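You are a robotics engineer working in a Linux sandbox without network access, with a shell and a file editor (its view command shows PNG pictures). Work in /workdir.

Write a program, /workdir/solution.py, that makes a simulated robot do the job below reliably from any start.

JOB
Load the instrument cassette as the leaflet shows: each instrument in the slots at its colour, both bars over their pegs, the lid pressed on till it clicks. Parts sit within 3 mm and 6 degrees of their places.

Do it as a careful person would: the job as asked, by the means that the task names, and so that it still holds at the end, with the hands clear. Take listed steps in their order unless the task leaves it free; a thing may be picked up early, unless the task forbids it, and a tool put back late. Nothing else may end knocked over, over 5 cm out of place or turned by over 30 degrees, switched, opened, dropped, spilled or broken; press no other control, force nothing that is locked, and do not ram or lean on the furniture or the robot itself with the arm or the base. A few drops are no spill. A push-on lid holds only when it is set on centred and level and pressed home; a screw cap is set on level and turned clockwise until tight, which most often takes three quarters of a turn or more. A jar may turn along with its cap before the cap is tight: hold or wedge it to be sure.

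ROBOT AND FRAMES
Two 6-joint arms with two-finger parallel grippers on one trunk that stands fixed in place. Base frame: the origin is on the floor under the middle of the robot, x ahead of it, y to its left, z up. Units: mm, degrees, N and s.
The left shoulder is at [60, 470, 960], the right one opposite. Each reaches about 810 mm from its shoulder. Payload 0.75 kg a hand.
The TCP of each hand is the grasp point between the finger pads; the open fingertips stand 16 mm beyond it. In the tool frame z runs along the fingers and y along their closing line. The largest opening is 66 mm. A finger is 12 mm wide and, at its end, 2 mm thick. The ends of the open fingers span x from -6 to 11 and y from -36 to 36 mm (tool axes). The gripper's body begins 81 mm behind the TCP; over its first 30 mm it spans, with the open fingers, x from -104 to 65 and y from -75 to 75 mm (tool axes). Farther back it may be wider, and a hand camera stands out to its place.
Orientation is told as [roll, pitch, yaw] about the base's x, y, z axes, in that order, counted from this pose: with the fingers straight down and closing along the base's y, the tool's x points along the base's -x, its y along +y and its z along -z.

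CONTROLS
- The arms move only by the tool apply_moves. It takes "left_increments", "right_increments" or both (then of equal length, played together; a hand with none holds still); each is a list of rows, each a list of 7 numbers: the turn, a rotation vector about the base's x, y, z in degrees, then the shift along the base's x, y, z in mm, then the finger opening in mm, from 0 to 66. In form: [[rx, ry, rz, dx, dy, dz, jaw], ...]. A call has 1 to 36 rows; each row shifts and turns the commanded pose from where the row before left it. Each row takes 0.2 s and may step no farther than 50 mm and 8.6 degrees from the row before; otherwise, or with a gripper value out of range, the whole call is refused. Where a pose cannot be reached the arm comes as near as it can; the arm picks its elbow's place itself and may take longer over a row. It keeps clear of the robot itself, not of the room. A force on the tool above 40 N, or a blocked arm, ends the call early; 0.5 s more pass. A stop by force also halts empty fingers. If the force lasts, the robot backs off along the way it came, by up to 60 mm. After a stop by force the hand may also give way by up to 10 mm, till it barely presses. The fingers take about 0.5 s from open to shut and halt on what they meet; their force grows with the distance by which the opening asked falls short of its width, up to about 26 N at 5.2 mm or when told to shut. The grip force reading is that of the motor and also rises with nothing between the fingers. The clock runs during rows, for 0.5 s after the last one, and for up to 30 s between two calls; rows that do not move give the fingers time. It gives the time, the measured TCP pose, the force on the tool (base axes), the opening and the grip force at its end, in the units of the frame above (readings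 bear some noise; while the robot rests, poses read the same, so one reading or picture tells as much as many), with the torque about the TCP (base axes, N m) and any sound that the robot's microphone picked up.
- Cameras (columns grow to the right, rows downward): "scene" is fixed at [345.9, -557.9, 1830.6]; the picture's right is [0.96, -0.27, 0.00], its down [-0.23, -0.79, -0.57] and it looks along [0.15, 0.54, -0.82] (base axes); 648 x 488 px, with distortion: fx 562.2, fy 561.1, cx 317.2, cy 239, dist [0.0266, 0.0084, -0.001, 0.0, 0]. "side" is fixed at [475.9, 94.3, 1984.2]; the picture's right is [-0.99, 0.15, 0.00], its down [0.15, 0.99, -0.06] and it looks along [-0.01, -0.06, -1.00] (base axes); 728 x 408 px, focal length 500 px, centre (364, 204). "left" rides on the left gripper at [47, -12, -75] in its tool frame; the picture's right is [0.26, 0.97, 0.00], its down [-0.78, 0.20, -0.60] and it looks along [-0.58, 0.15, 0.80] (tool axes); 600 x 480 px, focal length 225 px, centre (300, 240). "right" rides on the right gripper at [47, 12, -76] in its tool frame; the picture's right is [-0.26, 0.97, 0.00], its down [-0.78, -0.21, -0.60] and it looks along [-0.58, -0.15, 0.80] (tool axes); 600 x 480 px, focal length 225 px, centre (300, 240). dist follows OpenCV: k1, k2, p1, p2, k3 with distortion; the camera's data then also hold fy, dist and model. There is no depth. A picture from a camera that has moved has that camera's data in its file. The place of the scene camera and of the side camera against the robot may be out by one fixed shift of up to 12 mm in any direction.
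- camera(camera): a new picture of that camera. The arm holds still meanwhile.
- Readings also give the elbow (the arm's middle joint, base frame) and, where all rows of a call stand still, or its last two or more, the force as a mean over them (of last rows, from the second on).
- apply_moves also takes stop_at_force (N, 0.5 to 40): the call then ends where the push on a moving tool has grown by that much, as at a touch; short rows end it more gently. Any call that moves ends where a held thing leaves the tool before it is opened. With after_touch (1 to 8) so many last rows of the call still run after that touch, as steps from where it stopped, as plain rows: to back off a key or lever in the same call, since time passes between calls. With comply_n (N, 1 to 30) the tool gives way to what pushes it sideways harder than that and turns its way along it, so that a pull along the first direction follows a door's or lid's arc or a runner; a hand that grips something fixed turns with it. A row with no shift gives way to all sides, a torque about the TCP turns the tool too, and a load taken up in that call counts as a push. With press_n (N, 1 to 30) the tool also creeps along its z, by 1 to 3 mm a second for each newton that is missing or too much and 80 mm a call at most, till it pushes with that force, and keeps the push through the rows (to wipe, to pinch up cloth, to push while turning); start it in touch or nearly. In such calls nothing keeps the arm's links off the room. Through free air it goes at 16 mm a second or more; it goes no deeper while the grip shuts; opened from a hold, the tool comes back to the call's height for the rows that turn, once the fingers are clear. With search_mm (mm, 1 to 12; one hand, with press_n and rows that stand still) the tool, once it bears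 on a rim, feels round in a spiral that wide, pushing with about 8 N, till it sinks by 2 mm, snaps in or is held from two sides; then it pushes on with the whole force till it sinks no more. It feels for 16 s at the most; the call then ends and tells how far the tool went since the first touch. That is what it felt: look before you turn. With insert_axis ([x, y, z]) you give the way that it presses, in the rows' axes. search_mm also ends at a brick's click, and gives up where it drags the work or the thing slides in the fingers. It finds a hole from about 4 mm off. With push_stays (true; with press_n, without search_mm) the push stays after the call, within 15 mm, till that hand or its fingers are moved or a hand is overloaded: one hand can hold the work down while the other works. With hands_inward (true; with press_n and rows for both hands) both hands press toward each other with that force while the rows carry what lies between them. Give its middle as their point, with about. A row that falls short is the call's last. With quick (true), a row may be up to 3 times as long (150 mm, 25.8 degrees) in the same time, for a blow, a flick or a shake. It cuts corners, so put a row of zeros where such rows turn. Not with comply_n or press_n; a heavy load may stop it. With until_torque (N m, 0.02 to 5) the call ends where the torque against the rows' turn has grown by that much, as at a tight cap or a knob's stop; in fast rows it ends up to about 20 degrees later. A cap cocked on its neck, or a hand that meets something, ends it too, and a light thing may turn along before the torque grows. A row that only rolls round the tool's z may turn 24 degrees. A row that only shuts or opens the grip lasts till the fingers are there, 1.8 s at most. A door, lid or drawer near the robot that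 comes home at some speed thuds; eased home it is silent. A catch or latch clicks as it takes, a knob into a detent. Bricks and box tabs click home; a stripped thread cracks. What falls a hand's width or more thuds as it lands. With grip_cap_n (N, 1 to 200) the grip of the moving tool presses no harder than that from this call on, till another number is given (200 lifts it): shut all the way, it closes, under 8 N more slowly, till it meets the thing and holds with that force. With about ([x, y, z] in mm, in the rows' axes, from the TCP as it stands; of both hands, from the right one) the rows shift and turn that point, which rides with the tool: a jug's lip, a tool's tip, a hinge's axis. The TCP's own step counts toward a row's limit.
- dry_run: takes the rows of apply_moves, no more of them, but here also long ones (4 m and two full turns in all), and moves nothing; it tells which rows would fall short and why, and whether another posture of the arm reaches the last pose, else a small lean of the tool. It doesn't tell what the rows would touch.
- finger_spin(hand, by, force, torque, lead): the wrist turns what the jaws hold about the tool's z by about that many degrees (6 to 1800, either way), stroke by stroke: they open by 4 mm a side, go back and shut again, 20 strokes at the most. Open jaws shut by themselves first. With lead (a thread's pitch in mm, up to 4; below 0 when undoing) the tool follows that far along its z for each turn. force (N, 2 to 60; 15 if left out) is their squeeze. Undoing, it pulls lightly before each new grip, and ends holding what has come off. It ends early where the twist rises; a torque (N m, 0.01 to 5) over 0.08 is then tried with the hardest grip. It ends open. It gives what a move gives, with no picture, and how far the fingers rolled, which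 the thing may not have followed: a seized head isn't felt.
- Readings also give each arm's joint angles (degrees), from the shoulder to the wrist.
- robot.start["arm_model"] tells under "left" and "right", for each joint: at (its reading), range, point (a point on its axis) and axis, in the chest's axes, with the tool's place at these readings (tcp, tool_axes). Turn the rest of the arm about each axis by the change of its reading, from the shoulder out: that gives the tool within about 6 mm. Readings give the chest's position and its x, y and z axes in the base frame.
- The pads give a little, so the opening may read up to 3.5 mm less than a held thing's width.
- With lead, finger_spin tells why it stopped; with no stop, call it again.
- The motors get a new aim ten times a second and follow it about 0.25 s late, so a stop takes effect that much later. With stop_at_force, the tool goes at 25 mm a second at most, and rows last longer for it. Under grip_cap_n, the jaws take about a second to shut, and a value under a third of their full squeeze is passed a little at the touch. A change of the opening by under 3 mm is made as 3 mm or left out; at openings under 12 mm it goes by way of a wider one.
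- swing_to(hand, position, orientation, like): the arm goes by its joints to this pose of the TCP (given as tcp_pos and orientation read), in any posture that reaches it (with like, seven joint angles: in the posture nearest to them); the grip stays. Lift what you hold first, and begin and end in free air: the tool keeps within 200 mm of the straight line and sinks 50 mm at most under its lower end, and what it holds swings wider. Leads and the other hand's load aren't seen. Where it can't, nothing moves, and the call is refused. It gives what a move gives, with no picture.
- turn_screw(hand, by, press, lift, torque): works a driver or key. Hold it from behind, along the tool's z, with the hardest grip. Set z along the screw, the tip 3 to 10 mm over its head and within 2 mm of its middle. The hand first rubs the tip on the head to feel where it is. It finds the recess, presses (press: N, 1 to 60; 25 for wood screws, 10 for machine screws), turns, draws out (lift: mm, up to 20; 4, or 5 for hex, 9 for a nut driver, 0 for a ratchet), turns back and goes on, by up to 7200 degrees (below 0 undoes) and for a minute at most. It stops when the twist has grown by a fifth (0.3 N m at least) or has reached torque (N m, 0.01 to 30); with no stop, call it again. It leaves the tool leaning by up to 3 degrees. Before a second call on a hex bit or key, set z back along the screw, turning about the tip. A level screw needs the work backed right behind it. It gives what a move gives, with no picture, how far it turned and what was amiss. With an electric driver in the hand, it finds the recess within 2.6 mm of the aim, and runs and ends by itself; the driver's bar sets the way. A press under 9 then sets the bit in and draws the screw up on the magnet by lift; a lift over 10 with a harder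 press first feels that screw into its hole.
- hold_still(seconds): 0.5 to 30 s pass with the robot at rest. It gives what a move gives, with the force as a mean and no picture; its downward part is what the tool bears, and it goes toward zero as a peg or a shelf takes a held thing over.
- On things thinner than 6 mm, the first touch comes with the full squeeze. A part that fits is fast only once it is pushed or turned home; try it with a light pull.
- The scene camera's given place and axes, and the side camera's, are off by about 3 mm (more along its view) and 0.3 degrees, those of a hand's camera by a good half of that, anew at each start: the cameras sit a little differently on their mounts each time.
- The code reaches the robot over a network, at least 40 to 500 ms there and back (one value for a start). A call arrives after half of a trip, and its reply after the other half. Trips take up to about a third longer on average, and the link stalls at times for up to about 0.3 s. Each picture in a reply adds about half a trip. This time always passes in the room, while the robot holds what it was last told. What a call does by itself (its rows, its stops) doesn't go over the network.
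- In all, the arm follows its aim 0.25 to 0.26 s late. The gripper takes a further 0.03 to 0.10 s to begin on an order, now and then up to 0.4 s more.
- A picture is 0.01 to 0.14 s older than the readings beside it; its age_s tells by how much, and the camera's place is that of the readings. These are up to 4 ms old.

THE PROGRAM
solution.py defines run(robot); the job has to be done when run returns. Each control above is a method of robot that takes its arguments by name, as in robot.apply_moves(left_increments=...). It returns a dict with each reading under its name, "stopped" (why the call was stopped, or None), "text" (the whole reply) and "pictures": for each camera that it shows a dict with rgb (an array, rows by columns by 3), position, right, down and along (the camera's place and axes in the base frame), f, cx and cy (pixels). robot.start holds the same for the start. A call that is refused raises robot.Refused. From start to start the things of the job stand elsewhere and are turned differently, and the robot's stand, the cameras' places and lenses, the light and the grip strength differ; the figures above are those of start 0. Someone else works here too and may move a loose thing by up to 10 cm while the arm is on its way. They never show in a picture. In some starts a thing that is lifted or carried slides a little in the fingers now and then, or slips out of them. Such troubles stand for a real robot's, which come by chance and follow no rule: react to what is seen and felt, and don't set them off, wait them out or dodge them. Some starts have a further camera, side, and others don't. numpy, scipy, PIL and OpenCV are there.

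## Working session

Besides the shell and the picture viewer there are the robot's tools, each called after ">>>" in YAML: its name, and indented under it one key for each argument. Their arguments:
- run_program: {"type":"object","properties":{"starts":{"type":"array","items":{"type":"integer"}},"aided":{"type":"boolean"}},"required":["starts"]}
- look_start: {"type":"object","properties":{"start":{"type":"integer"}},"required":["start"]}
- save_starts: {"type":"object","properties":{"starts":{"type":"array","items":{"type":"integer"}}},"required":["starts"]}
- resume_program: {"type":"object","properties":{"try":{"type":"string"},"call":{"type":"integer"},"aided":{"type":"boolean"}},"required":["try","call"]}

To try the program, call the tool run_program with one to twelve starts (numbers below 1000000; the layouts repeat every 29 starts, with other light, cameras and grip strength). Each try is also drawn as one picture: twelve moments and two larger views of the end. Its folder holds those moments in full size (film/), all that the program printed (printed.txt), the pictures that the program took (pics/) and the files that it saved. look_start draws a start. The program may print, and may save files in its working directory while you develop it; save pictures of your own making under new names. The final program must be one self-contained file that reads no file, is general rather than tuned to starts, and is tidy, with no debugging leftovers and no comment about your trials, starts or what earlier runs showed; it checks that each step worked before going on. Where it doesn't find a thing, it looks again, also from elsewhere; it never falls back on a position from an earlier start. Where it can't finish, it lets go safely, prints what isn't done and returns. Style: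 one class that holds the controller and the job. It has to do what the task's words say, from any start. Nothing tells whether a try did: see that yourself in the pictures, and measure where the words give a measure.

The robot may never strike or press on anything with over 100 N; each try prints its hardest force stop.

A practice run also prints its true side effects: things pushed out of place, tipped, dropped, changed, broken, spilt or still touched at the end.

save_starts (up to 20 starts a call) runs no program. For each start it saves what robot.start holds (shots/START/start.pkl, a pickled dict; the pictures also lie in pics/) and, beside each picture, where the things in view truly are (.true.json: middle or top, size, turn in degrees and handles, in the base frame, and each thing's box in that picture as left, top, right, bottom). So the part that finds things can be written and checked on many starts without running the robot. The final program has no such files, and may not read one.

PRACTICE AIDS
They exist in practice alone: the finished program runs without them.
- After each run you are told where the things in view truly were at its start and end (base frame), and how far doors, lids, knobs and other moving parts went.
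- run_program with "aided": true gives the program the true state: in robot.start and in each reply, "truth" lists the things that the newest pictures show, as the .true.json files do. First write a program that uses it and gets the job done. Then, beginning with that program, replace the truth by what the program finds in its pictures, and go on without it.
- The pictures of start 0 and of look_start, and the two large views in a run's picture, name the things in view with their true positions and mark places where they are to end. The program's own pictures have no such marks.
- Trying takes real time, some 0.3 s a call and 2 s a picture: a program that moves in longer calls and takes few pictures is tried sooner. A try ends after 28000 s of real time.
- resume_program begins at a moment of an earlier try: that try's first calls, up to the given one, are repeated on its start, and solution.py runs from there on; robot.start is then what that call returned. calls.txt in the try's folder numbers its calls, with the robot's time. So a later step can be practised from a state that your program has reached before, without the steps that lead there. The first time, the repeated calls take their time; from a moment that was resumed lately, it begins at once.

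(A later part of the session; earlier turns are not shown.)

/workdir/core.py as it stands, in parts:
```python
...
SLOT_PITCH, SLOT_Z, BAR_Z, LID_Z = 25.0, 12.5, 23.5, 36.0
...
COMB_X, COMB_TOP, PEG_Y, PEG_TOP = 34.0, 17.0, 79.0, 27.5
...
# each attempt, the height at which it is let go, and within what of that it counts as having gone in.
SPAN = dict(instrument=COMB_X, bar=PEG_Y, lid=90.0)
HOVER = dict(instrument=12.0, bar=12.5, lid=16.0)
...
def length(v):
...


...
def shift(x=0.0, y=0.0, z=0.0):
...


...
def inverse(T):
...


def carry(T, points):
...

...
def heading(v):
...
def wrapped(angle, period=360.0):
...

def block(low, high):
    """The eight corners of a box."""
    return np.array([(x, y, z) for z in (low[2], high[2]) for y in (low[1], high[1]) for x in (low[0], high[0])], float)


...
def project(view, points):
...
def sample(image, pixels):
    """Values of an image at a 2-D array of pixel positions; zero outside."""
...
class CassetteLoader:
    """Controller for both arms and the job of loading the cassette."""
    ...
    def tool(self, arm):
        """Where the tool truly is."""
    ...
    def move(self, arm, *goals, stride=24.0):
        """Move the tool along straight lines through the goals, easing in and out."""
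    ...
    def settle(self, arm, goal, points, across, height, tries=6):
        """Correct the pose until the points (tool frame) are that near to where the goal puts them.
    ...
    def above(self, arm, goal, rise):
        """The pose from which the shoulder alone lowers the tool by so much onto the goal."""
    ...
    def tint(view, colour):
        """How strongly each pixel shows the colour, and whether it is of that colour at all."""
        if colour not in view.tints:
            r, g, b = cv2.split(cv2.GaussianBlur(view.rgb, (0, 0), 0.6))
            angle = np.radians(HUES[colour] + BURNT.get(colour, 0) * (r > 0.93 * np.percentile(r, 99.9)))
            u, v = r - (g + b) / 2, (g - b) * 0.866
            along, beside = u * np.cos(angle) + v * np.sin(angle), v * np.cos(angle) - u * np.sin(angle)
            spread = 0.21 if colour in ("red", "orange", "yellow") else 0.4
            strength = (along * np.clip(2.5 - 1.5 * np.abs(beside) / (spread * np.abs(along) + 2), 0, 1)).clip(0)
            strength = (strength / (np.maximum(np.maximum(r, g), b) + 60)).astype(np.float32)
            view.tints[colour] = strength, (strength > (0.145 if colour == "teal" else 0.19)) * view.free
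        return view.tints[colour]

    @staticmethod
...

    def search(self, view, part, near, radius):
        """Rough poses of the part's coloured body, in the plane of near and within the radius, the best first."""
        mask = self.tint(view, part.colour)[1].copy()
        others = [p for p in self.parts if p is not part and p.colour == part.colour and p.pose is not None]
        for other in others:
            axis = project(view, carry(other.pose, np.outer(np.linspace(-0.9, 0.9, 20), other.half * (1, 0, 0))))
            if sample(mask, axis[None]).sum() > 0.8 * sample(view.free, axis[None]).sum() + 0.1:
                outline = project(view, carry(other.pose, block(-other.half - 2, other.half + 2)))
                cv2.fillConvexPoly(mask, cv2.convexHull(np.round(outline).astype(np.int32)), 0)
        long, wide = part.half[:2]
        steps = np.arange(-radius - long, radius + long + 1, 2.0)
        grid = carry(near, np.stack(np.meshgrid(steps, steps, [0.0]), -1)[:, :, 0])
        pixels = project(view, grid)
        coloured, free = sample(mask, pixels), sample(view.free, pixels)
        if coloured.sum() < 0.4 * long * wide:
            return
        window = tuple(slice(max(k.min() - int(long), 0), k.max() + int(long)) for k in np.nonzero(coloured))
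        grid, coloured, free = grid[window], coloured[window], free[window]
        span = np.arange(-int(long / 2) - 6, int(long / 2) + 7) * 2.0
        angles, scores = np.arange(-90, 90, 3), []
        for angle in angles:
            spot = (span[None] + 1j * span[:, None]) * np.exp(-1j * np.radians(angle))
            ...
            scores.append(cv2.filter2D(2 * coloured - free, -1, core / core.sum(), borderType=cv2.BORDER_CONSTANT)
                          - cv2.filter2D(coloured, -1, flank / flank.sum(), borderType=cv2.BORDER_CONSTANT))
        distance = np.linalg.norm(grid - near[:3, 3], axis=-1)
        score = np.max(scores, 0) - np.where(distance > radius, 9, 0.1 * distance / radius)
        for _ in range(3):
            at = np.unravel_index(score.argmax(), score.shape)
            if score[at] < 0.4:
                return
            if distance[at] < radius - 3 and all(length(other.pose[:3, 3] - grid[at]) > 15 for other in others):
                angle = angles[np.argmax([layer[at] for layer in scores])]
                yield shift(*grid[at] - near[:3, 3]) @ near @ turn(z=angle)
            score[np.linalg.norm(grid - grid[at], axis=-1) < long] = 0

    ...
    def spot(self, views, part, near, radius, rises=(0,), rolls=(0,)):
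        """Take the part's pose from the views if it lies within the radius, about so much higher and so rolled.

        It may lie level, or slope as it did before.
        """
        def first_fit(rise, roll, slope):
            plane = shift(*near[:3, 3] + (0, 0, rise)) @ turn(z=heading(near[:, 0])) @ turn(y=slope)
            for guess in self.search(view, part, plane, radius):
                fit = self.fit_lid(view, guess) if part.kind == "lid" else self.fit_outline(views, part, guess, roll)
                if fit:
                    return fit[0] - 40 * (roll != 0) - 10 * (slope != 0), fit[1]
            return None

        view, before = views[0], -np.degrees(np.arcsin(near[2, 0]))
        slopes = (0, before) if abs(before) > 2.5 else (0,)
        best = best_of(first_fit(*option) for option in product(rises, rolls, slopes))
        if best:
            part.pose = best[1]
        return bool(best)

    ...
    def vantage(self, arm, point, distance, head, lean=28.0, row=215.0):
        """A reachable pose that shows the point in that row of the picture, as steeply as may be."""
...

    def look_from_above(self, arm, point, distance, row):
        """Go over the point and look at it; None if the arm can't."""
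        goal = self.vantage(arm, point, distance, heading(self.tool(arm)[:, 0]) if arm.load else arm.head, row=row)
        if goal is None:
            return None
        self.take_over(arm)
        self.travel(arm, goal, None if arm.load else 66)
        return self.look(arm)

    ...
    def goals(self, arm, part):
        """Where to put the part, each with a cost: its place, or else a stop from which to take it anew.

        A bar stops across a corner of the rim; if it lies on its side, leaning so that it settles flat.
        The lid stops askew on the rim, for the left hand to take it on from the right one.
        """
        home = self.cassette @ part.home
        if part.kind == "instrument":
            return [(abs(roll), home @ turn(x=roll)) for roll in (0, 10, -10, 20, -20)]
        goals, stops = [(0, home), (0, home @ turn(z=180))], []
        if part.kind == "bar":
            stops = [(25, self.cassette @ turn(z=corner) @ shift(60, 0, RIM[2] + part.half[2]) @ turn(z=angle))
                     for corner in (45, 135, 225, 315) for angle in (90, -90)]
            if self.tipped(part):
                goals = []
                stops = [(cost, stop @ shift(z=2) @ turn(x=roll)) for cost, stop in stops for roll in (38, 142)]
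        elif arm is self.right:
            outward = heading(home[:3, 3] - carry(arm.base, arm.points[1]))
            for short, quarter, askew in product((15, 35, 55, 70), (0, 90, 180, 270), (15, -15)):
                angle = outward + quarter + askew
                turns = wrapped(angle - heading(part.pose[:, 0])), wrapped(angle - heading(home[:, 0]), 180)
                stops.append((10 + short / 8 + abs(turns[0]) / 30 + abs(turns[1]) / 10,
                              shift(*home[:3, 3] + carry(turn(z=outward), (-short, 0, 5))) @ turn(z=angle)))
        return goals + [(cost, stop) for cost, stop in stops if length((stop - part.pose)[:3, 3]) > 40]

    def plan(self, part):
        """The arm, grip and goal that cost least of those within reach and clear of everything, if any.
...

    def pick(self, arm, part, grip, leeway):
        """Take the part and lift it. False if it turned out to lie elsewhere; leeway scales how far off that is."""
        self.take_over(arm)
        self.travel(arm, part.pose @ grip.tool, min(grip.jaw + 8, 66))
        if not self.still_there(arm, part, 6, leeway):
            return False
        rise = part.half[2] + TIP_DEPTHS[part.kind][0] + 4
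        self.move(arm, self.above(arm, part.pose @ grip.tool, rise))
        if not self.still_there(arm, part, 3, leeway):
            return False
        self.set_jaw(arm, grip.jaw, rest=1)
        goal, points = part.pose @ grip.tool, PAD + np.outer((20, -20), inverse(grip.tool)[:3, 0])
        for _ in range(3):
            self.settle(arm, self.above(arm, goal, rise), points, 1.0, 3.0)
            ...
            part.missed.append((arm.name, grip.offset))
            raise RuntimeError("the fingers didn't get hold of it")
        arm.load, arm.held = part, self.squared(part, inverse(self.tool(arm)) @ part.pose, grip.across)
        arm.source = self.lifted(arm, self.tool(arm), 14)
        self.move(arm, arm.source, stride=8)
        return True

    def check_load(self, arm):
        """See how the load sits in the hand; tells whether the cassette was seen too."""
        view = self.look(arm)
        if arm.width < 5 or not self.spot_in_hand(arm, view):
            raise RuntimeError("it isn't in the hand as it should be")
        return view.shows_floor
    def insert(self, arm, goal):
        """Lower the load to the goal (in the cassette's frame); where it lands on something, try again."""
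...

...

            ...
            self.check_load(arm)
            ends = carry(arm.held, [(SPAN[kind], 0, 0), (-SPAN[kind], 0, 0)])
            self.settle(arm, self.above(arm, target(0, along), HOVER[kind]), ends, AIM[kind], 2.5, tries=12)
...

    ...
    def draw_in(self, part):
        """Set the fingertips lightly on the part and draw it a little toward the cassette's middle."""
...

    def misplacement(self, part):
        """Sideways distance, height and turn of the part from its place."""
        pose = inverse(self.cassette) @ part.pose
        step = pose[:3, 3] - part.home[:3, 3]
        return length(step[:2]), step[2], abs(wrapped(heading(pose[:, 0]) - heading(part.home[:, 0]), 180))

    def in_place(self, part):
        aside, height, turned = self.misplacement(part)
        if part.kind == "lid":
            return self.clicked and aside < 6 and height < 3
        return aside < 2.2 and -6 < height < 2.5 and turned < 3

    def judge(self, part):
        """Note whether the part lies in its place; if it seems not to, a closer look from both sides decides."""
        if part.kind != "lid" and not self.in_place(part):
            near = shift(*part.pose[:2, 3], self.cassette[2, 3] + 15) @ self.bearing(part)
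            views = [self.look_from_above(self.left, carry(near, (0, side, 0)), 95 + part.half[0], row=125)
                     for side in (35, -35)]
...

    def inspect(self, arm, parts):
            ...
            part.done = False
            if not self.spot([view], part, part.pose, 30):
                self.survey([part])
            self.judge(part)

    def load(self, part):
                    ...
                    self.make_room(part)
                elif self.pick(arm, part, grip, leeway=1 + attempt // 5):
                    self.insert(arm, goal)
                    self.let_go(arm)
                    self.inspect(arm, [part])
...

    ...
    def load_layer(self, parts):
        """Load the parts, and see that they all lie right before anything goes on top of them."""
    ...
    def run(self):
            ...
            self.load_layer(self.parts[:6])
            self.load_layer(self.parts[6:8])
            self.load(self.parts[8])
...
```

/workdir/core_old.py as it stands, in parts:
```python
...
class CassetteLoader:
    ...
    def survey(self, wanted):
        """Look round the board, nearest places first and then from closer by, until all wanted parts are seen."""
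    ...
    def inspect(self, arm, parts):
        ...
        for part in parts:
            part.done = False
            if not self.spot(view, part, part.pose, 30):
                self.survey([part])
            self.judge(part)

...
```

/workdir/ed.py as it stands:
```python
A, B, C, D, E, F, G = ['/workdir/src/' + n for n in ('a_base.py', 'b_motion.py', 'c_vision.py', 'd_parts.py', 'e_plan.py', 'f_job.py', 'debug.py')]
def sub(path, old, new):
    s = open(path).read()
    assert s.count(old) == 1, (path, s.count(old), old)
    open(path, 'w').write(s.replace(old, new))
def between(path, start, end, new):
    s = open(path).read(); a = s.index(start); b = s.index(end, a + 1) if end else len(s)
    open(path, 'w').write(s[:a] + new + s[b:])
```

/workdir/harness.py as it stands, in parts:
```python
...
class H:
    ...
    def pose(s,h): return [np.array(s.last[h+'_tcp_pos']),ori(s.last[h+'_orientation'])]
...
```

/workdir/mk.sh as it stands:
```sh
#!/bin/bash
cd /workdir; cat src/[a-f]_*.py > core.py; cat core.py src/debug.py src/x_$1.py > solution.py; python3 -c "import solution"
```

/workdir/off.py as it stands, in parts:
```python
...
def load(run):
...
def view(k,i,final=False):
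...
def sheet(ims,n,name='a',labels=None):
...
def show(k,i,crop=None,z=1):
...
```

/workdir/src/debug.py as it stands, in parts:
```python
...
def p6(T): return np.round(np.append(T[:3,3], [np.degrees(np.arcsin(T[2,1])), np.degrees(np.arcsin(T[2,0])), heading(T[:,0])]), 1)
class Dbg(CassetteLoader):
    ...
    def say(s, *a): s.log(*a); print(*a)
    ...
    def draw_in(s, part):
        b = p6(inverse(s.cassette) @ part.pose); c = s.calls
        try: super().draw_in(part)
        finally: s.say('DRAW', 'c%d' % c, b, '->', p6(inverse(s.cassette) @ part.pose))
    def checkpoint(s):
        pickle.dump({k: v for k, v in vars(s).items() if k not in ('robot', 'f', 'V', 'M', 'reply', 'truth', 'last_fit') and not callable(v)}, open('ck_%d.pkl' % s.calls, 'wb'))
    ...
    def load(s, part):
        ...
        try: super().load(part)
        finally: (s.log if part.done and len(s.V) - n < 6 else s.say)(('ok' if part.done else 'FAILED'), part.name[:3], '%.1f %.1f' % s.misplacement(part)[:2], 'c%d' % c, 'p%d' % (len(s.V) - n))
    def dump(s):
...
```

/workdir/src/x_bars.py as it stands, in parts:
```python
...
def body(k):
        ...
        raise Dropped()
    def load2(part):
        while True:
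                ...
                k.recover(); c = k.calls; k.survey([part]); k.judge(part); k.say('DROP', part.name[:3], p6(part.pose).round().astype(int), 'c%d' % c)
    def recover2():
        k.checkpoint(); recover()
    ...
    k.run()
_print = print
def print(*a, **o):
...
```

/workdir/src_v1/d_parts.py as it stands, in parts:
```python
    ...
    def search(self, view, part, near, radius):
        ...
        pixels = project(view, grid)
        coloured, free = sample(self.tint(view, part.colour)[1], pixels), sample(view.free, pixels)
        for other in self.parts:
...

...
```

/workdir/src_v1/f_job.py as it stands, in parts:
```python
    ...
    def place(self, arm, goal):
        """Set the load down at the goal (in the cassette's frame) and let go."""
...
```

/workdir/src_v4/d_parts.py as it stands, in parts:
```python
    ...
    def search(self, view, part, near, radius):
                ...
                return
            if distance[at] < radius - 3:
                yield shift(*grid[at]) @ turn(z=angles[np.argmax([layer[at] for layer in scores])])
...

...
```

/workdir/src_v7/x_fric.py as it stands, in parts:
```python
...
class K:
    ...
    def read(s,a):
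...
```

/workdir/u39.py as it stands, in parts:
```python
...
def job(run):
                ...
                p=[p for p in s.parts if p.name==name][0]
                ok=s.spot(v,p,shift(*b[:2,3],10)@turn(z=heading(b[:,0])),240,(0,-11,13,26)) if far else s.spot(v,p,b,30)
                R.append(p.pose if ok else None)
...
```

View /workdir/v/a.png

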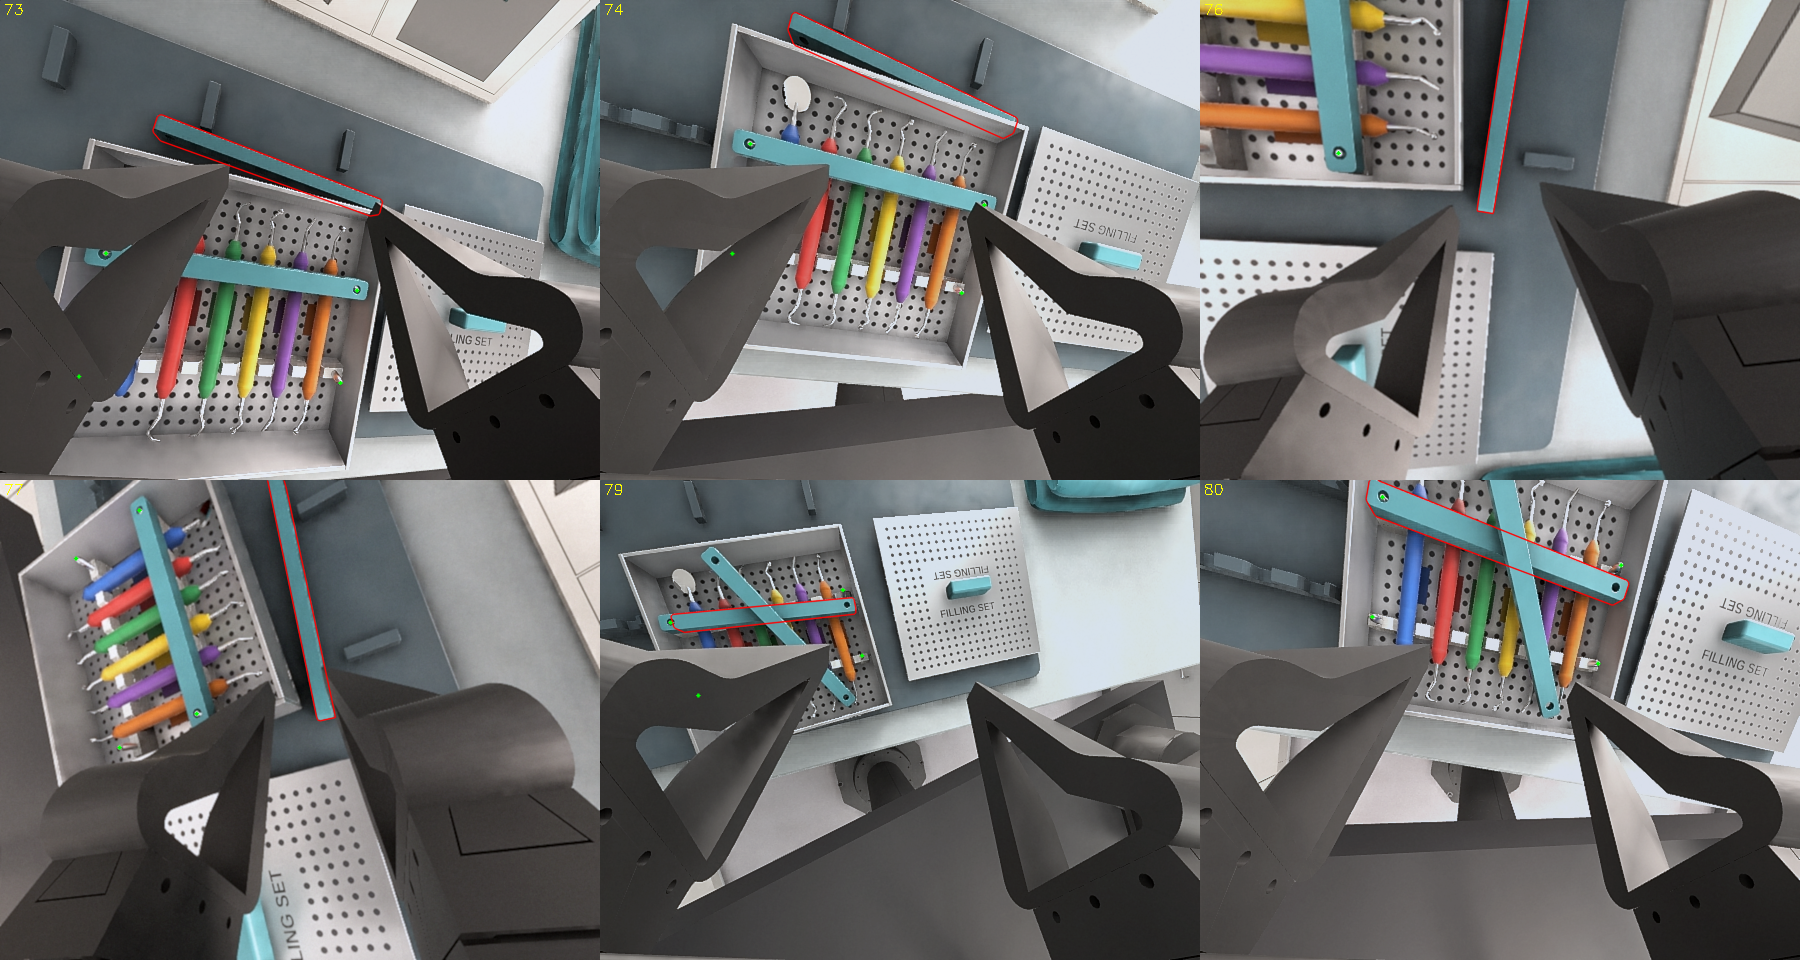

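```bash
cd /workdir && cat > e13.py <<'E'
from ed import *
sub(E, '''    def look_from_above(self, arm, point, distance, row):
        """Go over the point and look at it; None if the arm can't."""
        goal = self.vantage(arm, point, distance, heading(self.tool(arm)[:, 0]) if arm.load else arm.head, row=row)
''', '''    def look_from_above(self, arm, point, distance, row, lean=28.0):
        """Go over the point and look at it; None if the arm can't."""
        goal = self.vantage(arm, point, distance, heading(self.tool(arm)[:, 0]) if arm.load else arm.head, lean, row)
''')
sub(F, "95 + part.half[0], row=125)", "95 + part.half[0], 125, lean=12)")
between(D, '    def search(', '        long, wide = part.half[:2]', '''    def twins(self, part):
        """The other parts of its colour that have been seen."""
        return [p for p in self.parts if p is not part and p.colour == part.colour and p.pose is not None]

    def search(self, view, part, near, radius):
        """Rough poses of the part's coloured body, in the plane of near and within the radius, the best first."""
        mask = self.tint(view, part.colour)[1].copy()
        uncovered = np.maximum(view.free - self.tint(view, "teal")[1], mask)
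        for other in self.twins(part):
            axis = project(view, carry(other.pose, np.outer(np.linspace(-0.9, 0.9, 20), other.half * (1, 0, 0))))
            if sample(mask, axis[None]).sum() > 0.8 * sample(view.free, axis[None]).sum() + 0.1:
                outline = project(view, carry(other.pose, block(-other.half - 2, other.half + 2)))
                for image in (mask, uncovered):
                    cv2.fillConvexPoly(image, cv2.convexHull(np.round(outline).astype(np.int32)), 0)
''')
sub(D, "sample(mask, pixels), sample(view.free, pixels)", "sample(mask, pixels), sample(uncovered, pixels)")
sub(D, "if distance[at] < radius - 3 and all(length(other.pose[:3, 3] - grid[at]) > 15 for other in others):", "if distance[at] < radius - 3:")
sub(D, '''                if fit:
                    return fit[0] - 40''', '''                if fit and not any(coincide(fit[1], other.pose) for other in self.twins(part)):
                    return fit[0] - 40''')
sub(A, '''def block(low, high):''', '''def askew(a, b):
    """The angle between the lengths of two poses, seen from above."""
    return abs(wrapped(heading(a[:, 0]) - heading(b[:, 0]), 180))


def coincide(a, b):
    return length((a - b)[:2, 3]) < 11 and askew(a, b) < 10


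def block(low, high):''')
sub(F, '''            for short, quarter, askew in product((15, 35, 55, 70), (0, 90, 180, 270), (15, -15)):
                angle = outward + quarter + askew
''', '''            for short, quarter, skew in product((15, 35, 55, 70), (0, 90, 180, 270), (15, -15)):
                angle = outward + quarter + skew
''')
between(F, '    def misplacement(', '    def judge(', '''    def misplacement(self, part):
        """How far the part lies from its place: along its length, across it and upward."""
        return carry(inverse(self.cassette @ part.home), part.pose[:3, 3])

    def seated(self, part):
        """Whether an instrument or a bar lies down in line with its place, though perhaps shifted lengthwise."""
        along, across, height = self.misplacement(part)
        straight = askew(part.pose, self.cassette @ part.home) < 3
        return straight and abs(along) < 40 and abs(across) < 2.2 and -6 < height < 2.5

    def in_place(self, part):
        *aside, height = self.misplacement(part)
        if part.kind == "lid":
            return self.clicked and length(aside) < 6 and height < 3
        return self.seated(part) and length(aside) < 2.2

''')
sub(F, '''    def pick(self, arm, part, grip, leeway):
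        """Take the part and lift it. False''', '''    def grasp(self, arm, part, grip, leeway):
        """Take hold of the part. False''')
sub(F, '''            raise RuntimeError("the fingers didn't get hold of it")
        arm.load,''', '''            raise RuntimeError("the fingers didn't get hold of it")
        return True

    def slide(self, arm, part):
        """Push the gripped instrument along its slots to its place."""
        goal = shift(*-self.misplacement(part)[0] * self.cassette[:3, 0]) @ self.tool(arm)
        self.move(arm, goal, stride=4)
        self.settle(arm, goal, carry(inverse(goal) @ self.cassette @ part.home, ENDS * COMB_X), 1.0, 3.0)

    def lift(self, arm, part, grip):
        arm.load,''')
sub(F, '''        self.move(arm, arm.source, stride=8)
        return True
''', '''        self.move(arm, arm.source, stride=8)
''')
sub(F, "carry(arm.held, [(SPAN[kind], 0, 0), (-SPAN[kind], 0, 0)])", "carry(arm.held, ENDS * SPAN[kind])")
sub(A, "SPAN = dict(", "ENDS = np.array([(1.0, 0, 0), (-1.0, 0, 0)])\nSPAN = dict(")
sub(F, '''                elif self.pick(arm, part, grip, leeway=1 + attempt // 5):
                    self.insert(arm, goal)
''', '''                elif self.grasp(arm, part, grip, leeway=1 + attempt // 5):
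                    if part.kind == "instrument" and self.seated(part):
                        self.slide(arm, part)
                    else:
                        self.lift(arm, part, grip)
                        self.insert(arm, goal)
''')
sub(F, "self.load_layer(self.parts[6:8])", "self.load_layer(self.parts[:8])")
sub(G, "'%.1f %.1f' % s.misplacement(part)[:2]", "s.misplacement(part).round(1)")
sub(G, '''    def checkpoint(s):''', '''    def slide(s, arm, part):
        s.say('SLIDE', part.name[:3], s.misplacement(part).round(1), 'c%d' % s.calls); super().slide(arm, part)
    def checkpoint(s):''')
E
python3 e13.py && ./mk.sh job && cat > u45.py <<'E'
from off import *
from multiprocessing import Pool
cv2.setNumThreads(1)
def job(run):
    try: k=load(run)
    except Exception as e: return []
    V=k.L['V']; I=[i for i,d in enumerate(V) if not d['load'] and {'first bar','second bar'}<={f[0] for f in d['fits']} and d['tag'].endswith('bar')]
    if not I or 'slots' not in k.L: return []
    i=I[-1]; d=V[i]; v=view(k,i); k.cassette=d['cassette']; out=[]
    for p in k.parts: p.pose=d['parts'][p.name]
    for p in k.parts[:6]:
        p.home=shift(0,k.L['slots'][p.colour],SLOT_Z); b=k.misplacement(p)
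        ok=k.spot([v],p,p.pose,30)
        out.append((run,i,p.colour,ok,k.in_place(p),k.misplacement(p),b))
    return out
if __name__=='__main__':
    runs=[r.split('/')[1] for p in sys.argv[1:] for r in sorted(glob.glob('runs/'+p))]
    with Pool(2) as P: R=sum(P.map(job,runs,1),[])
    print(len(R),'found',sum(r[3] for r in R),'in place',sum(r[3] and r[4] for r in R))
    M=np.array([r[5] for r in R if r[3]]); B=np.array([r[6] for r in R if r[3]]); print(np.median(M,0),np.percentile(np.abs(M),[50,95,99],0)); print(np.median(M-B,0),np.percentile(np.abs(M-B),[50,95,99],0))
    for r in [r for r in R if not(r[3] and r[4])][:40]: print(*r)
E
time python3 u45.py '03*' '04*'
```

```text
480 found 463 in place 449
[-0.1  -0.03 -0.93] [[0.63 0.27 1.04]
 [1.79 0.8  2.11]
 [5.35 0.97 2.49]]
[-0.03  0.   -0.23] [[0.21 0.14 0.34]
 [0.88 0.48 1.52]
 [5.2  0.68 2.15]]
030_start182 54 green False True [-0.68 -0.35 -1.11] [-0.68 -0.35 -1.11]
030_start182 54 yellow True False [ 2.91 -0.33 -2.38] [ 1.73 -0.19 -0.97]
030_start188 61 purple False True [ 0.66 -0.76 -0.33] [ 0.66 -0.76 -0.33]
031_start209 55 green False True [ 1.2  -0.27 -0.43] [ 1.2  -0.27 -0.43]
031_start217 57 purple False True [ 1.02 -0.51 -0.73] [ 1.02 -0.51 -0.73]
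031_start220 55 yellow True False [ 2.32 -0.14 -1.71] [ 1.46 -0.09 -1.27]
031_start221 55 green True False [-2.2  -0.14  0.7 ] [-1.43 -0.09  1.14]
031_start226 61 purple True False [ 1.63 -1.51 -2.12] [ 1.53 -1.06 -1.49]
032_start206 30 green False True [ 0.69 -0.2  -0.77] [ 0.69 -0.2  -0.77]
033_start219 54 purple False True [ 0.4  -0.57 -0.5 ] [ 0.4  -0.57 -0.5 ]
035_start235 69 purple False True [ 0.7  -0.26 -0.54] [ 0.7  -0.26 -0.54]
035_start240 57 purple False True [ 0.05 -0.51 -1.3 ] [ 0.05 -0.51 -1.3 ]
035_start242 54 green False True [ 0.43  0.18 -1.52] [ 0.43  0.18 -1.52]
035_start261 55 purple False True [-0.44 -0.28 -0.97] [-0.44 -0.28 -0.97]
038_start268 56 purple False True [ 1.92 -0.02 -0.28] [ 1.92 -0.02 -0.28]
038_start271 57 purple False True [ 0.55 -0.56 -1.72] [ 0.55 -0.56 -1.72]
038_start273 77 green False True [ 1.02 -0.36 -1.18] [ 1.02 -0.36 -1.18]
038_start286 55 purple False True [ 0.47 -0.77 -1.89] [ 0.47 -0.77 -1.89]
039_start304 63 yellow False True [ 0.52  0.05 -0.99] [ 0.52  0.05 -0.99]
040_start322 69 green False True [ 1.17  0.08 -0.58] [ 1.17  0.08 -0.58]
044_start408 70 red True False [-2.68  0.4   1.18] [-1.59  0.48  0.36]
046_start421 77 purple False True [ 1.2  -0.29 -1.01] [ 1.2  -0.29 -1.01]
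049_start427 103 blue True False [4.35 0.37 0.2 ] [-0.55 -0.04  0.2 ]
049_start427 103 orange True False [-10.75  -0.03  -0.46] [ 0.18  0.13 -0.46]
049_start427 103 purple True False [-6.56 -0.15  0.19] [-0.88  0.29  0.19]
049_start427 103 yellow True False [-8.62 -0.19 -0.84] [ 0.78  0.19 -0.84]
049_start433 121 green True False [-2.6  -0.02 -0.75] [-0.77 -0.25  0.4 ]
049_start433 121 blue True False [-4.61 -0.47  1.72] [-1.61 -0.13  1.73]
049_start433 121 orange True False [-9.85 -0.61 -1.02] [ 1.61 -0.47 -1.02]
049_start433 121 purple True False [-9.3  -0.16 -0.49] [-0.65  0.07 -0.49]
049_start433 121 yellow True False [ 3.43 -0.51 -1.46] [ 0.1   0.03 -1.32]
real	0m38.012s
user	1m6.174s
sys	0m2.720s
```

```bash
cd /workdir && cat > u46.py <<'E'
from off import *
ims=[];lab=[]
for a in sys.argv[1:]:
    run,i=a.split(':'); i=int(i); k=load(run); d=k.L['V'][i]; v=view(k,i); d['fits']=[]
    for p in k.parts: p.pose=d['parts'][p.name]
    for p in k.parts[:6]:
        k.last_fit=None; ok=k.spot([v],p,p.pose,30); d['fits'].append((p.name,p.pose if ok else None))
        if not ok: print(a,p.name,k.last_fit and k.last_fit[0])
    ims.append(show(k,i,(140,0,460,260),2)); lab.append(a)
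sheet(ims,3,labels=lab)
E
python3 u46.py 030_start182:54 030_start188:61 039_start304:63 049_start433:121 044_start408:70 031_start220:55
```

```text
030_start182:54 green instrument (200, 128, 300, -0.03, 1)
030_start188:61 purple instrument None
039_start304:63 yellow instrument (168, 135, 300, 0.09, 1)
```

View /workdir/v/a.png

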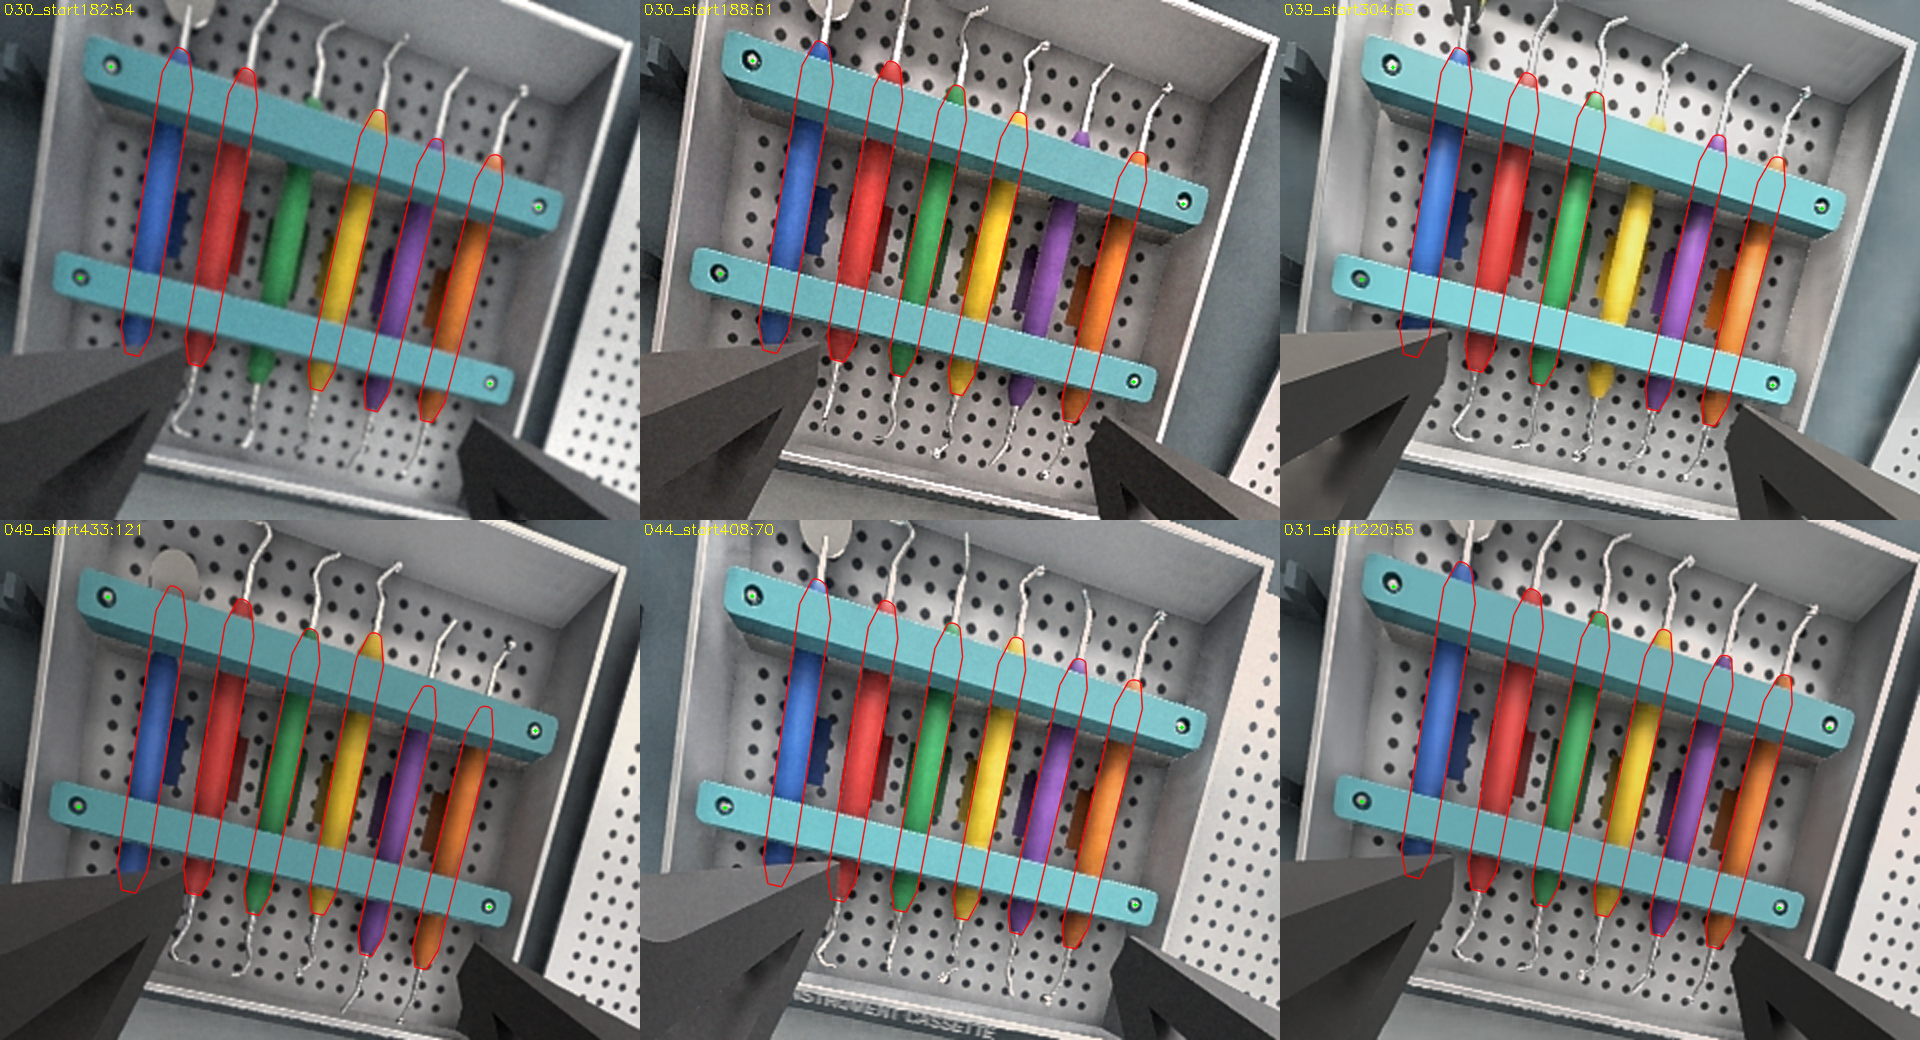

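```bash
cd /workdir && cat > e14.py <<'E'
from ed import *
between(D, '    def twins(', '        long, wide = part.half[:2]', '''    def blanked(self, view, parts):
        """The view with those of the parts left out that it shows where they were last seen."""
        free = view.free.copy()
        for part in parts:
            axis = project(view, carry(part.pose, np.linspace(*ENDS * 0.9 * part.half, 20)))[None]
            if sample(self.tint(view, part.colour)[1], axis).sum() > 0.8 * sample(view.free, axis).sum() + 0.1:
                outline = project(view, carry(part.pose, block(-part.half - 0.7, part.half + 0.7)))
                cv2.fillConvexPoly(free, cv2.convexHull(np.round(outline).astype(np.int32)), 0)
        return SimpleNamespace(**dict(vars(view), free=free))

    def search(self, view, part, near, radius):
        """Rough poses of the part's coloured body, in the plane of near and within the radius, the best first."""
''')
sub(D, "sample(mask, pixels), sample(uncovered, pixels)", "sample(self.tint(view, part.colour)[1], pixels), sample(view.free, pixels)")
sub(D, "for other in self.twins(part)):", "for other in others):")
sub(D, '''        view, before = views[0], -np''', '''        others = [p for p in self.parts if p is not part and p.colour == "teal" and p.pose is not None]
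        views = [self.blanked(view, others) for view in views]
        view, before = views[0], -np''')
sub(D, "any(coincide(fit[1], other.pose) for other in others)", "any(p.colour == part.colour and coincide(fit[1], p.pose) for p in others)")
sub(C, '''            strength = (strength / (np.maximum(np.maximum(r, g), b) + 60)).astype(np.float32)
            view.tints[colour] = strength, (strength > (0.145 if colour == "teal" else 0.19)) * view.free
        return view.tints[colour]
''', '''            view.tints[colour] = (strength / (np.maximum(np.maximum(r, g), b) + 60)).astype(np.float32)
        return view.tints[colour], (view.tints[colour] > (0.145 if colour == "teal" else 0.19)) * view.free
''')
E
python3 e14.py && ./mk.sh job && python3 u45.py '03*' '04*' | grep -v "049_"
```

```text
480 found 479 in place 465
[-0.07 -0.06 -1.1 ] [[0.66 0.29 1.16]
 [1.82 0.84 2.28]
 [4.82 1.03 2.67]]
[-0.03 -0.02 -0.42] [[0.22 0.15 0.44]
 [0.94 0.49 1.59]
 [5.06 0.73 2.28]]
030_start182 54 yellow True False [ 2.96 -0.37 -2.7 ] [ 1.73 -0.19 -0.97]
030_start188 61 purple False True [ 0.66 -0.76 -0.33] [ 0.66 -0.76 -0.33]
031_start209 55 red True False [ 2.2   0.14 -1.78] [ 1.95 -0.3  -0.48]
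031_start220 55 yellow True False [ 2.35 -0.18 -1.88] [ 1.46 -0.09 -1.27]
031_start226 61 purple True False [ 1.62 -1.56 -2.23] [ 1.53 -1.06 -1.49]
044_start408 70 red True False [-2.88  0.38  1.38] [-1.59  0.48  0.36]
```

```bash
cd /workdir && cat > u47.py <<'E'
from off import *
k=load('030_start188'); i=61; d=k.L['V'][i]; v=view(k,i)
for p in k.parts: p.pose=d['parts'][p.name]
p=k.parts[4]; b=k.blanked(v,k.parts[6:])
ax=project(v,carry(p.pose,np.linspace(*ENDS*54,28)))[None]
print(sample(k.tint(b,'purple')[0],ax), sample(b.free,ax))
E
python3 u47.py
```

```text
[[0.23 0.02 0.   0.   0.   0.   0.01 0.22 0.24 0.27 0.28 0.29 0.28 0.29 0.28 0.28 0.29 0.28 0.27 0.27 0.   0.   0.   0.   0.16 0.21 0.21 0.06]] [[1.   0.   0.   0.   0.   0.   0.   1.   1.   1.   1.   1.   1.   1.   1.   1.   1.   1.   1.   1.   0.   0.   0.   0.   0.53 1.   1.   1.  ]]
```

```bash
cd /workdir && python3 - <<'E'
from ed import *
sub(D, "for guess in self.search(view, part, plane, radius):", "for guess in [*self.search(view, part, plane, radius)] + [near] * part.done:")
sub(F, '''            part.done = False
            if not self.spot([view], part, part.pose, 30):
                self.survey([part])
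''', '''            if not self.spot([view], part, part.pose, 30):
                part.done = False
                self.survey([part])
''')
E
./mk.sh job && python3 u45.py '02*' '03*' '04*' | grep -v "049_"; cat src_v7/[a-f]_*.py > core_old.py
python3 - <<'E'
s=open('u39.py').read()
s=s.replace("ok=s.spot(v,p,shift","v=view(k,i) if s is o else [view(k,i)]\n                ok=s.spot(v,p,shift")
open('u39.py','w').write(s)
E
time python3 u39.py '044*' '045*' '046*' '049*' | cut -c1-130 | tail -70
```

```text
618 found 616 in place 602
[-0.04 -0.06 -1.15] [[0.65 0.31 1.22]
 [1.76 0.86 2.36]
 [3.39 1.05 2.76]]
[-0.04 -0.02 -0.42] [[0.22 0.15 0.44]
 [1.   0.52 1.58]
 [3.17 0.73 2.26]]
024_start123 65 purple False True [ 0.16 -0.39 -1.04] [ 0.16 -0.39 -1.04]
030_start182 54 yellow True False [ 2.96 -0.37 -2.7 ] [ 1.73 -0.19 -0.97]
030_start188 61 purple False True [ 0.66 -0.76 -0.33] [ 0.66 -0.76 -0.33]
031_start209 55 red True False [ 2.2   0.14 -1.78] [ 1.95 -0.3  -0.48]
031_start220 55 yellow True False [ 2.35 -0.18 -1.88] [ 1.46 -0.09 -1.27]
031_start226 61 purple True False [ 1.62 -1.56 -2.23] [ 1.53 -1.06 -1.49]
044_start408 70 red True False [-2.88  0.38  1.38] [-1.59  0.48  0.36]
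1642
049_start427 70 first bar False [-4.3  4.  -0.   0.  -0.  -0. ]
049_start428 82 second bar True [  1.5 -13.6  -1.6   0.    0.    0. ]
049_start432 79 second bar True old only
049_start432 80 second bar False old only
049_start432 81 second bar False old only
049_start432 83 second bar True [ 13.  -15.  -23.5   0.    0.    0. ]
049_start432 86 second bar True [ 13.5 -15.2 -23.5   0.    0.    0. ]
049_start432 89 second bar True [-10.2  11.3  17.3  -0.   -0.   -0. ]
049_start432 92 second bar True [ 13.5 -15.1 -23.6   0.   -0.    0. ]
049_start432 95 second bar True [-25.1 -29.3 -23.4   0.   -0.  -60.4]
049_start432 96 second bar True [-27.  -16.4 -13.5   0.   -0.  -57.7]
049_start432 98 second bar True [ 13.6 -14.8 -23.5   0.    0.    0. ]
049_start432 101 second bar True [ 13.7 -15.2 -23.7   0.    0.    0. ]
049_start432 104 second bar True [-25.6 -30.6 -23.6   0.   -0.  -60.5]
049_start432 105 second bar True [-27.1 -15.8 -13.9   0.   -0.  -57.1]
049_start432 106 second bar True old only
049_start432 107 second bar True [ 13.  -15.  -23.4   0.    0.    0. ]
049_start433 71 second bar False new only
049_start433 74 second bar False new only
049_start433 75 second bar False new only
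049_start433 76 second bar False new only
049_start433 78 second bar False new only
049_start433 79 second bar True [ 1.2 13.6 25.6 -0.  -0.   0. ]
049_start433 92 second bar False new only
049_start433 93 second bar False new only
049_start433 94 second bar False new only
049_start433 95 second bar False new only
049_start433 96 second bar False new only
049_start433 97 second bar False new only
049_start433 98 second bar False new only
049_start433 99 second bar False new only
049_start433 100 second bar False new only
049_start433 101 second bar False new only
049_start433 102 second bar False new only
049_start433 103 second bar False new only
049_start433 104 second bar False new only
real	8m6.655s
user	15m14.183s
sys	0m1.946s
```

```bash
cd /workdir && python3 - <<'E'
from ed import *
sub(D, "axis).sum() > 0.8 * sample(view.free, axis).sum() + 0.1:", "axis).sum() > 0.35 * sample(view.free, axis).sum() + 0.1:")
X='src/x_bars.py'
between(X, '    def load2(part):', '    def recover2', '''    state = [0]; plan = k.plan
    def plan2(part):
        if state[0] == 1: state[0] = 2; raise RuntimeError('')
        if state[0] == 2: state[0] = 0; k.say('DROP', part.name[:3], p6(part.pose).round().astype(int), 'c%d' % k.calls)
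        return plan(part)
    k.plan = plan2
    def load2(part):
        while True:
            k.checkpoint()
            try: return CassetteLoader.load(k, part)
            except Dropped: state[0] = 1
''')
between(X, '_print = print', None, '''_print = print; _seen = set()
def print(*a, **o):
    if 'file' in o: return _print(*a, **o)
    key = str(a[0]) if len(a) == 1 else None
    if str(a[0]).endswith(': ') or '!!' in str(a[0]) or key in _seen: return
    if key: _seen.add(key)
    _print(' '.join(' '.join(map(str, a)).split())[:110])
''')
sub(G, '''        try: super().draw_in(part)
        finally: s.say('DRAW', 'c%d' % c, b, '->', p6(inverse(s.cassette) @ part.pose))''', '''        super().draw_in(part); s.say('DRAW', 'c%d' % c, b.round(), '->', p6(inverse(s.cassette) @ part.pose).round())''')
E
./mk.sh bars
```

```text
(no output)
```

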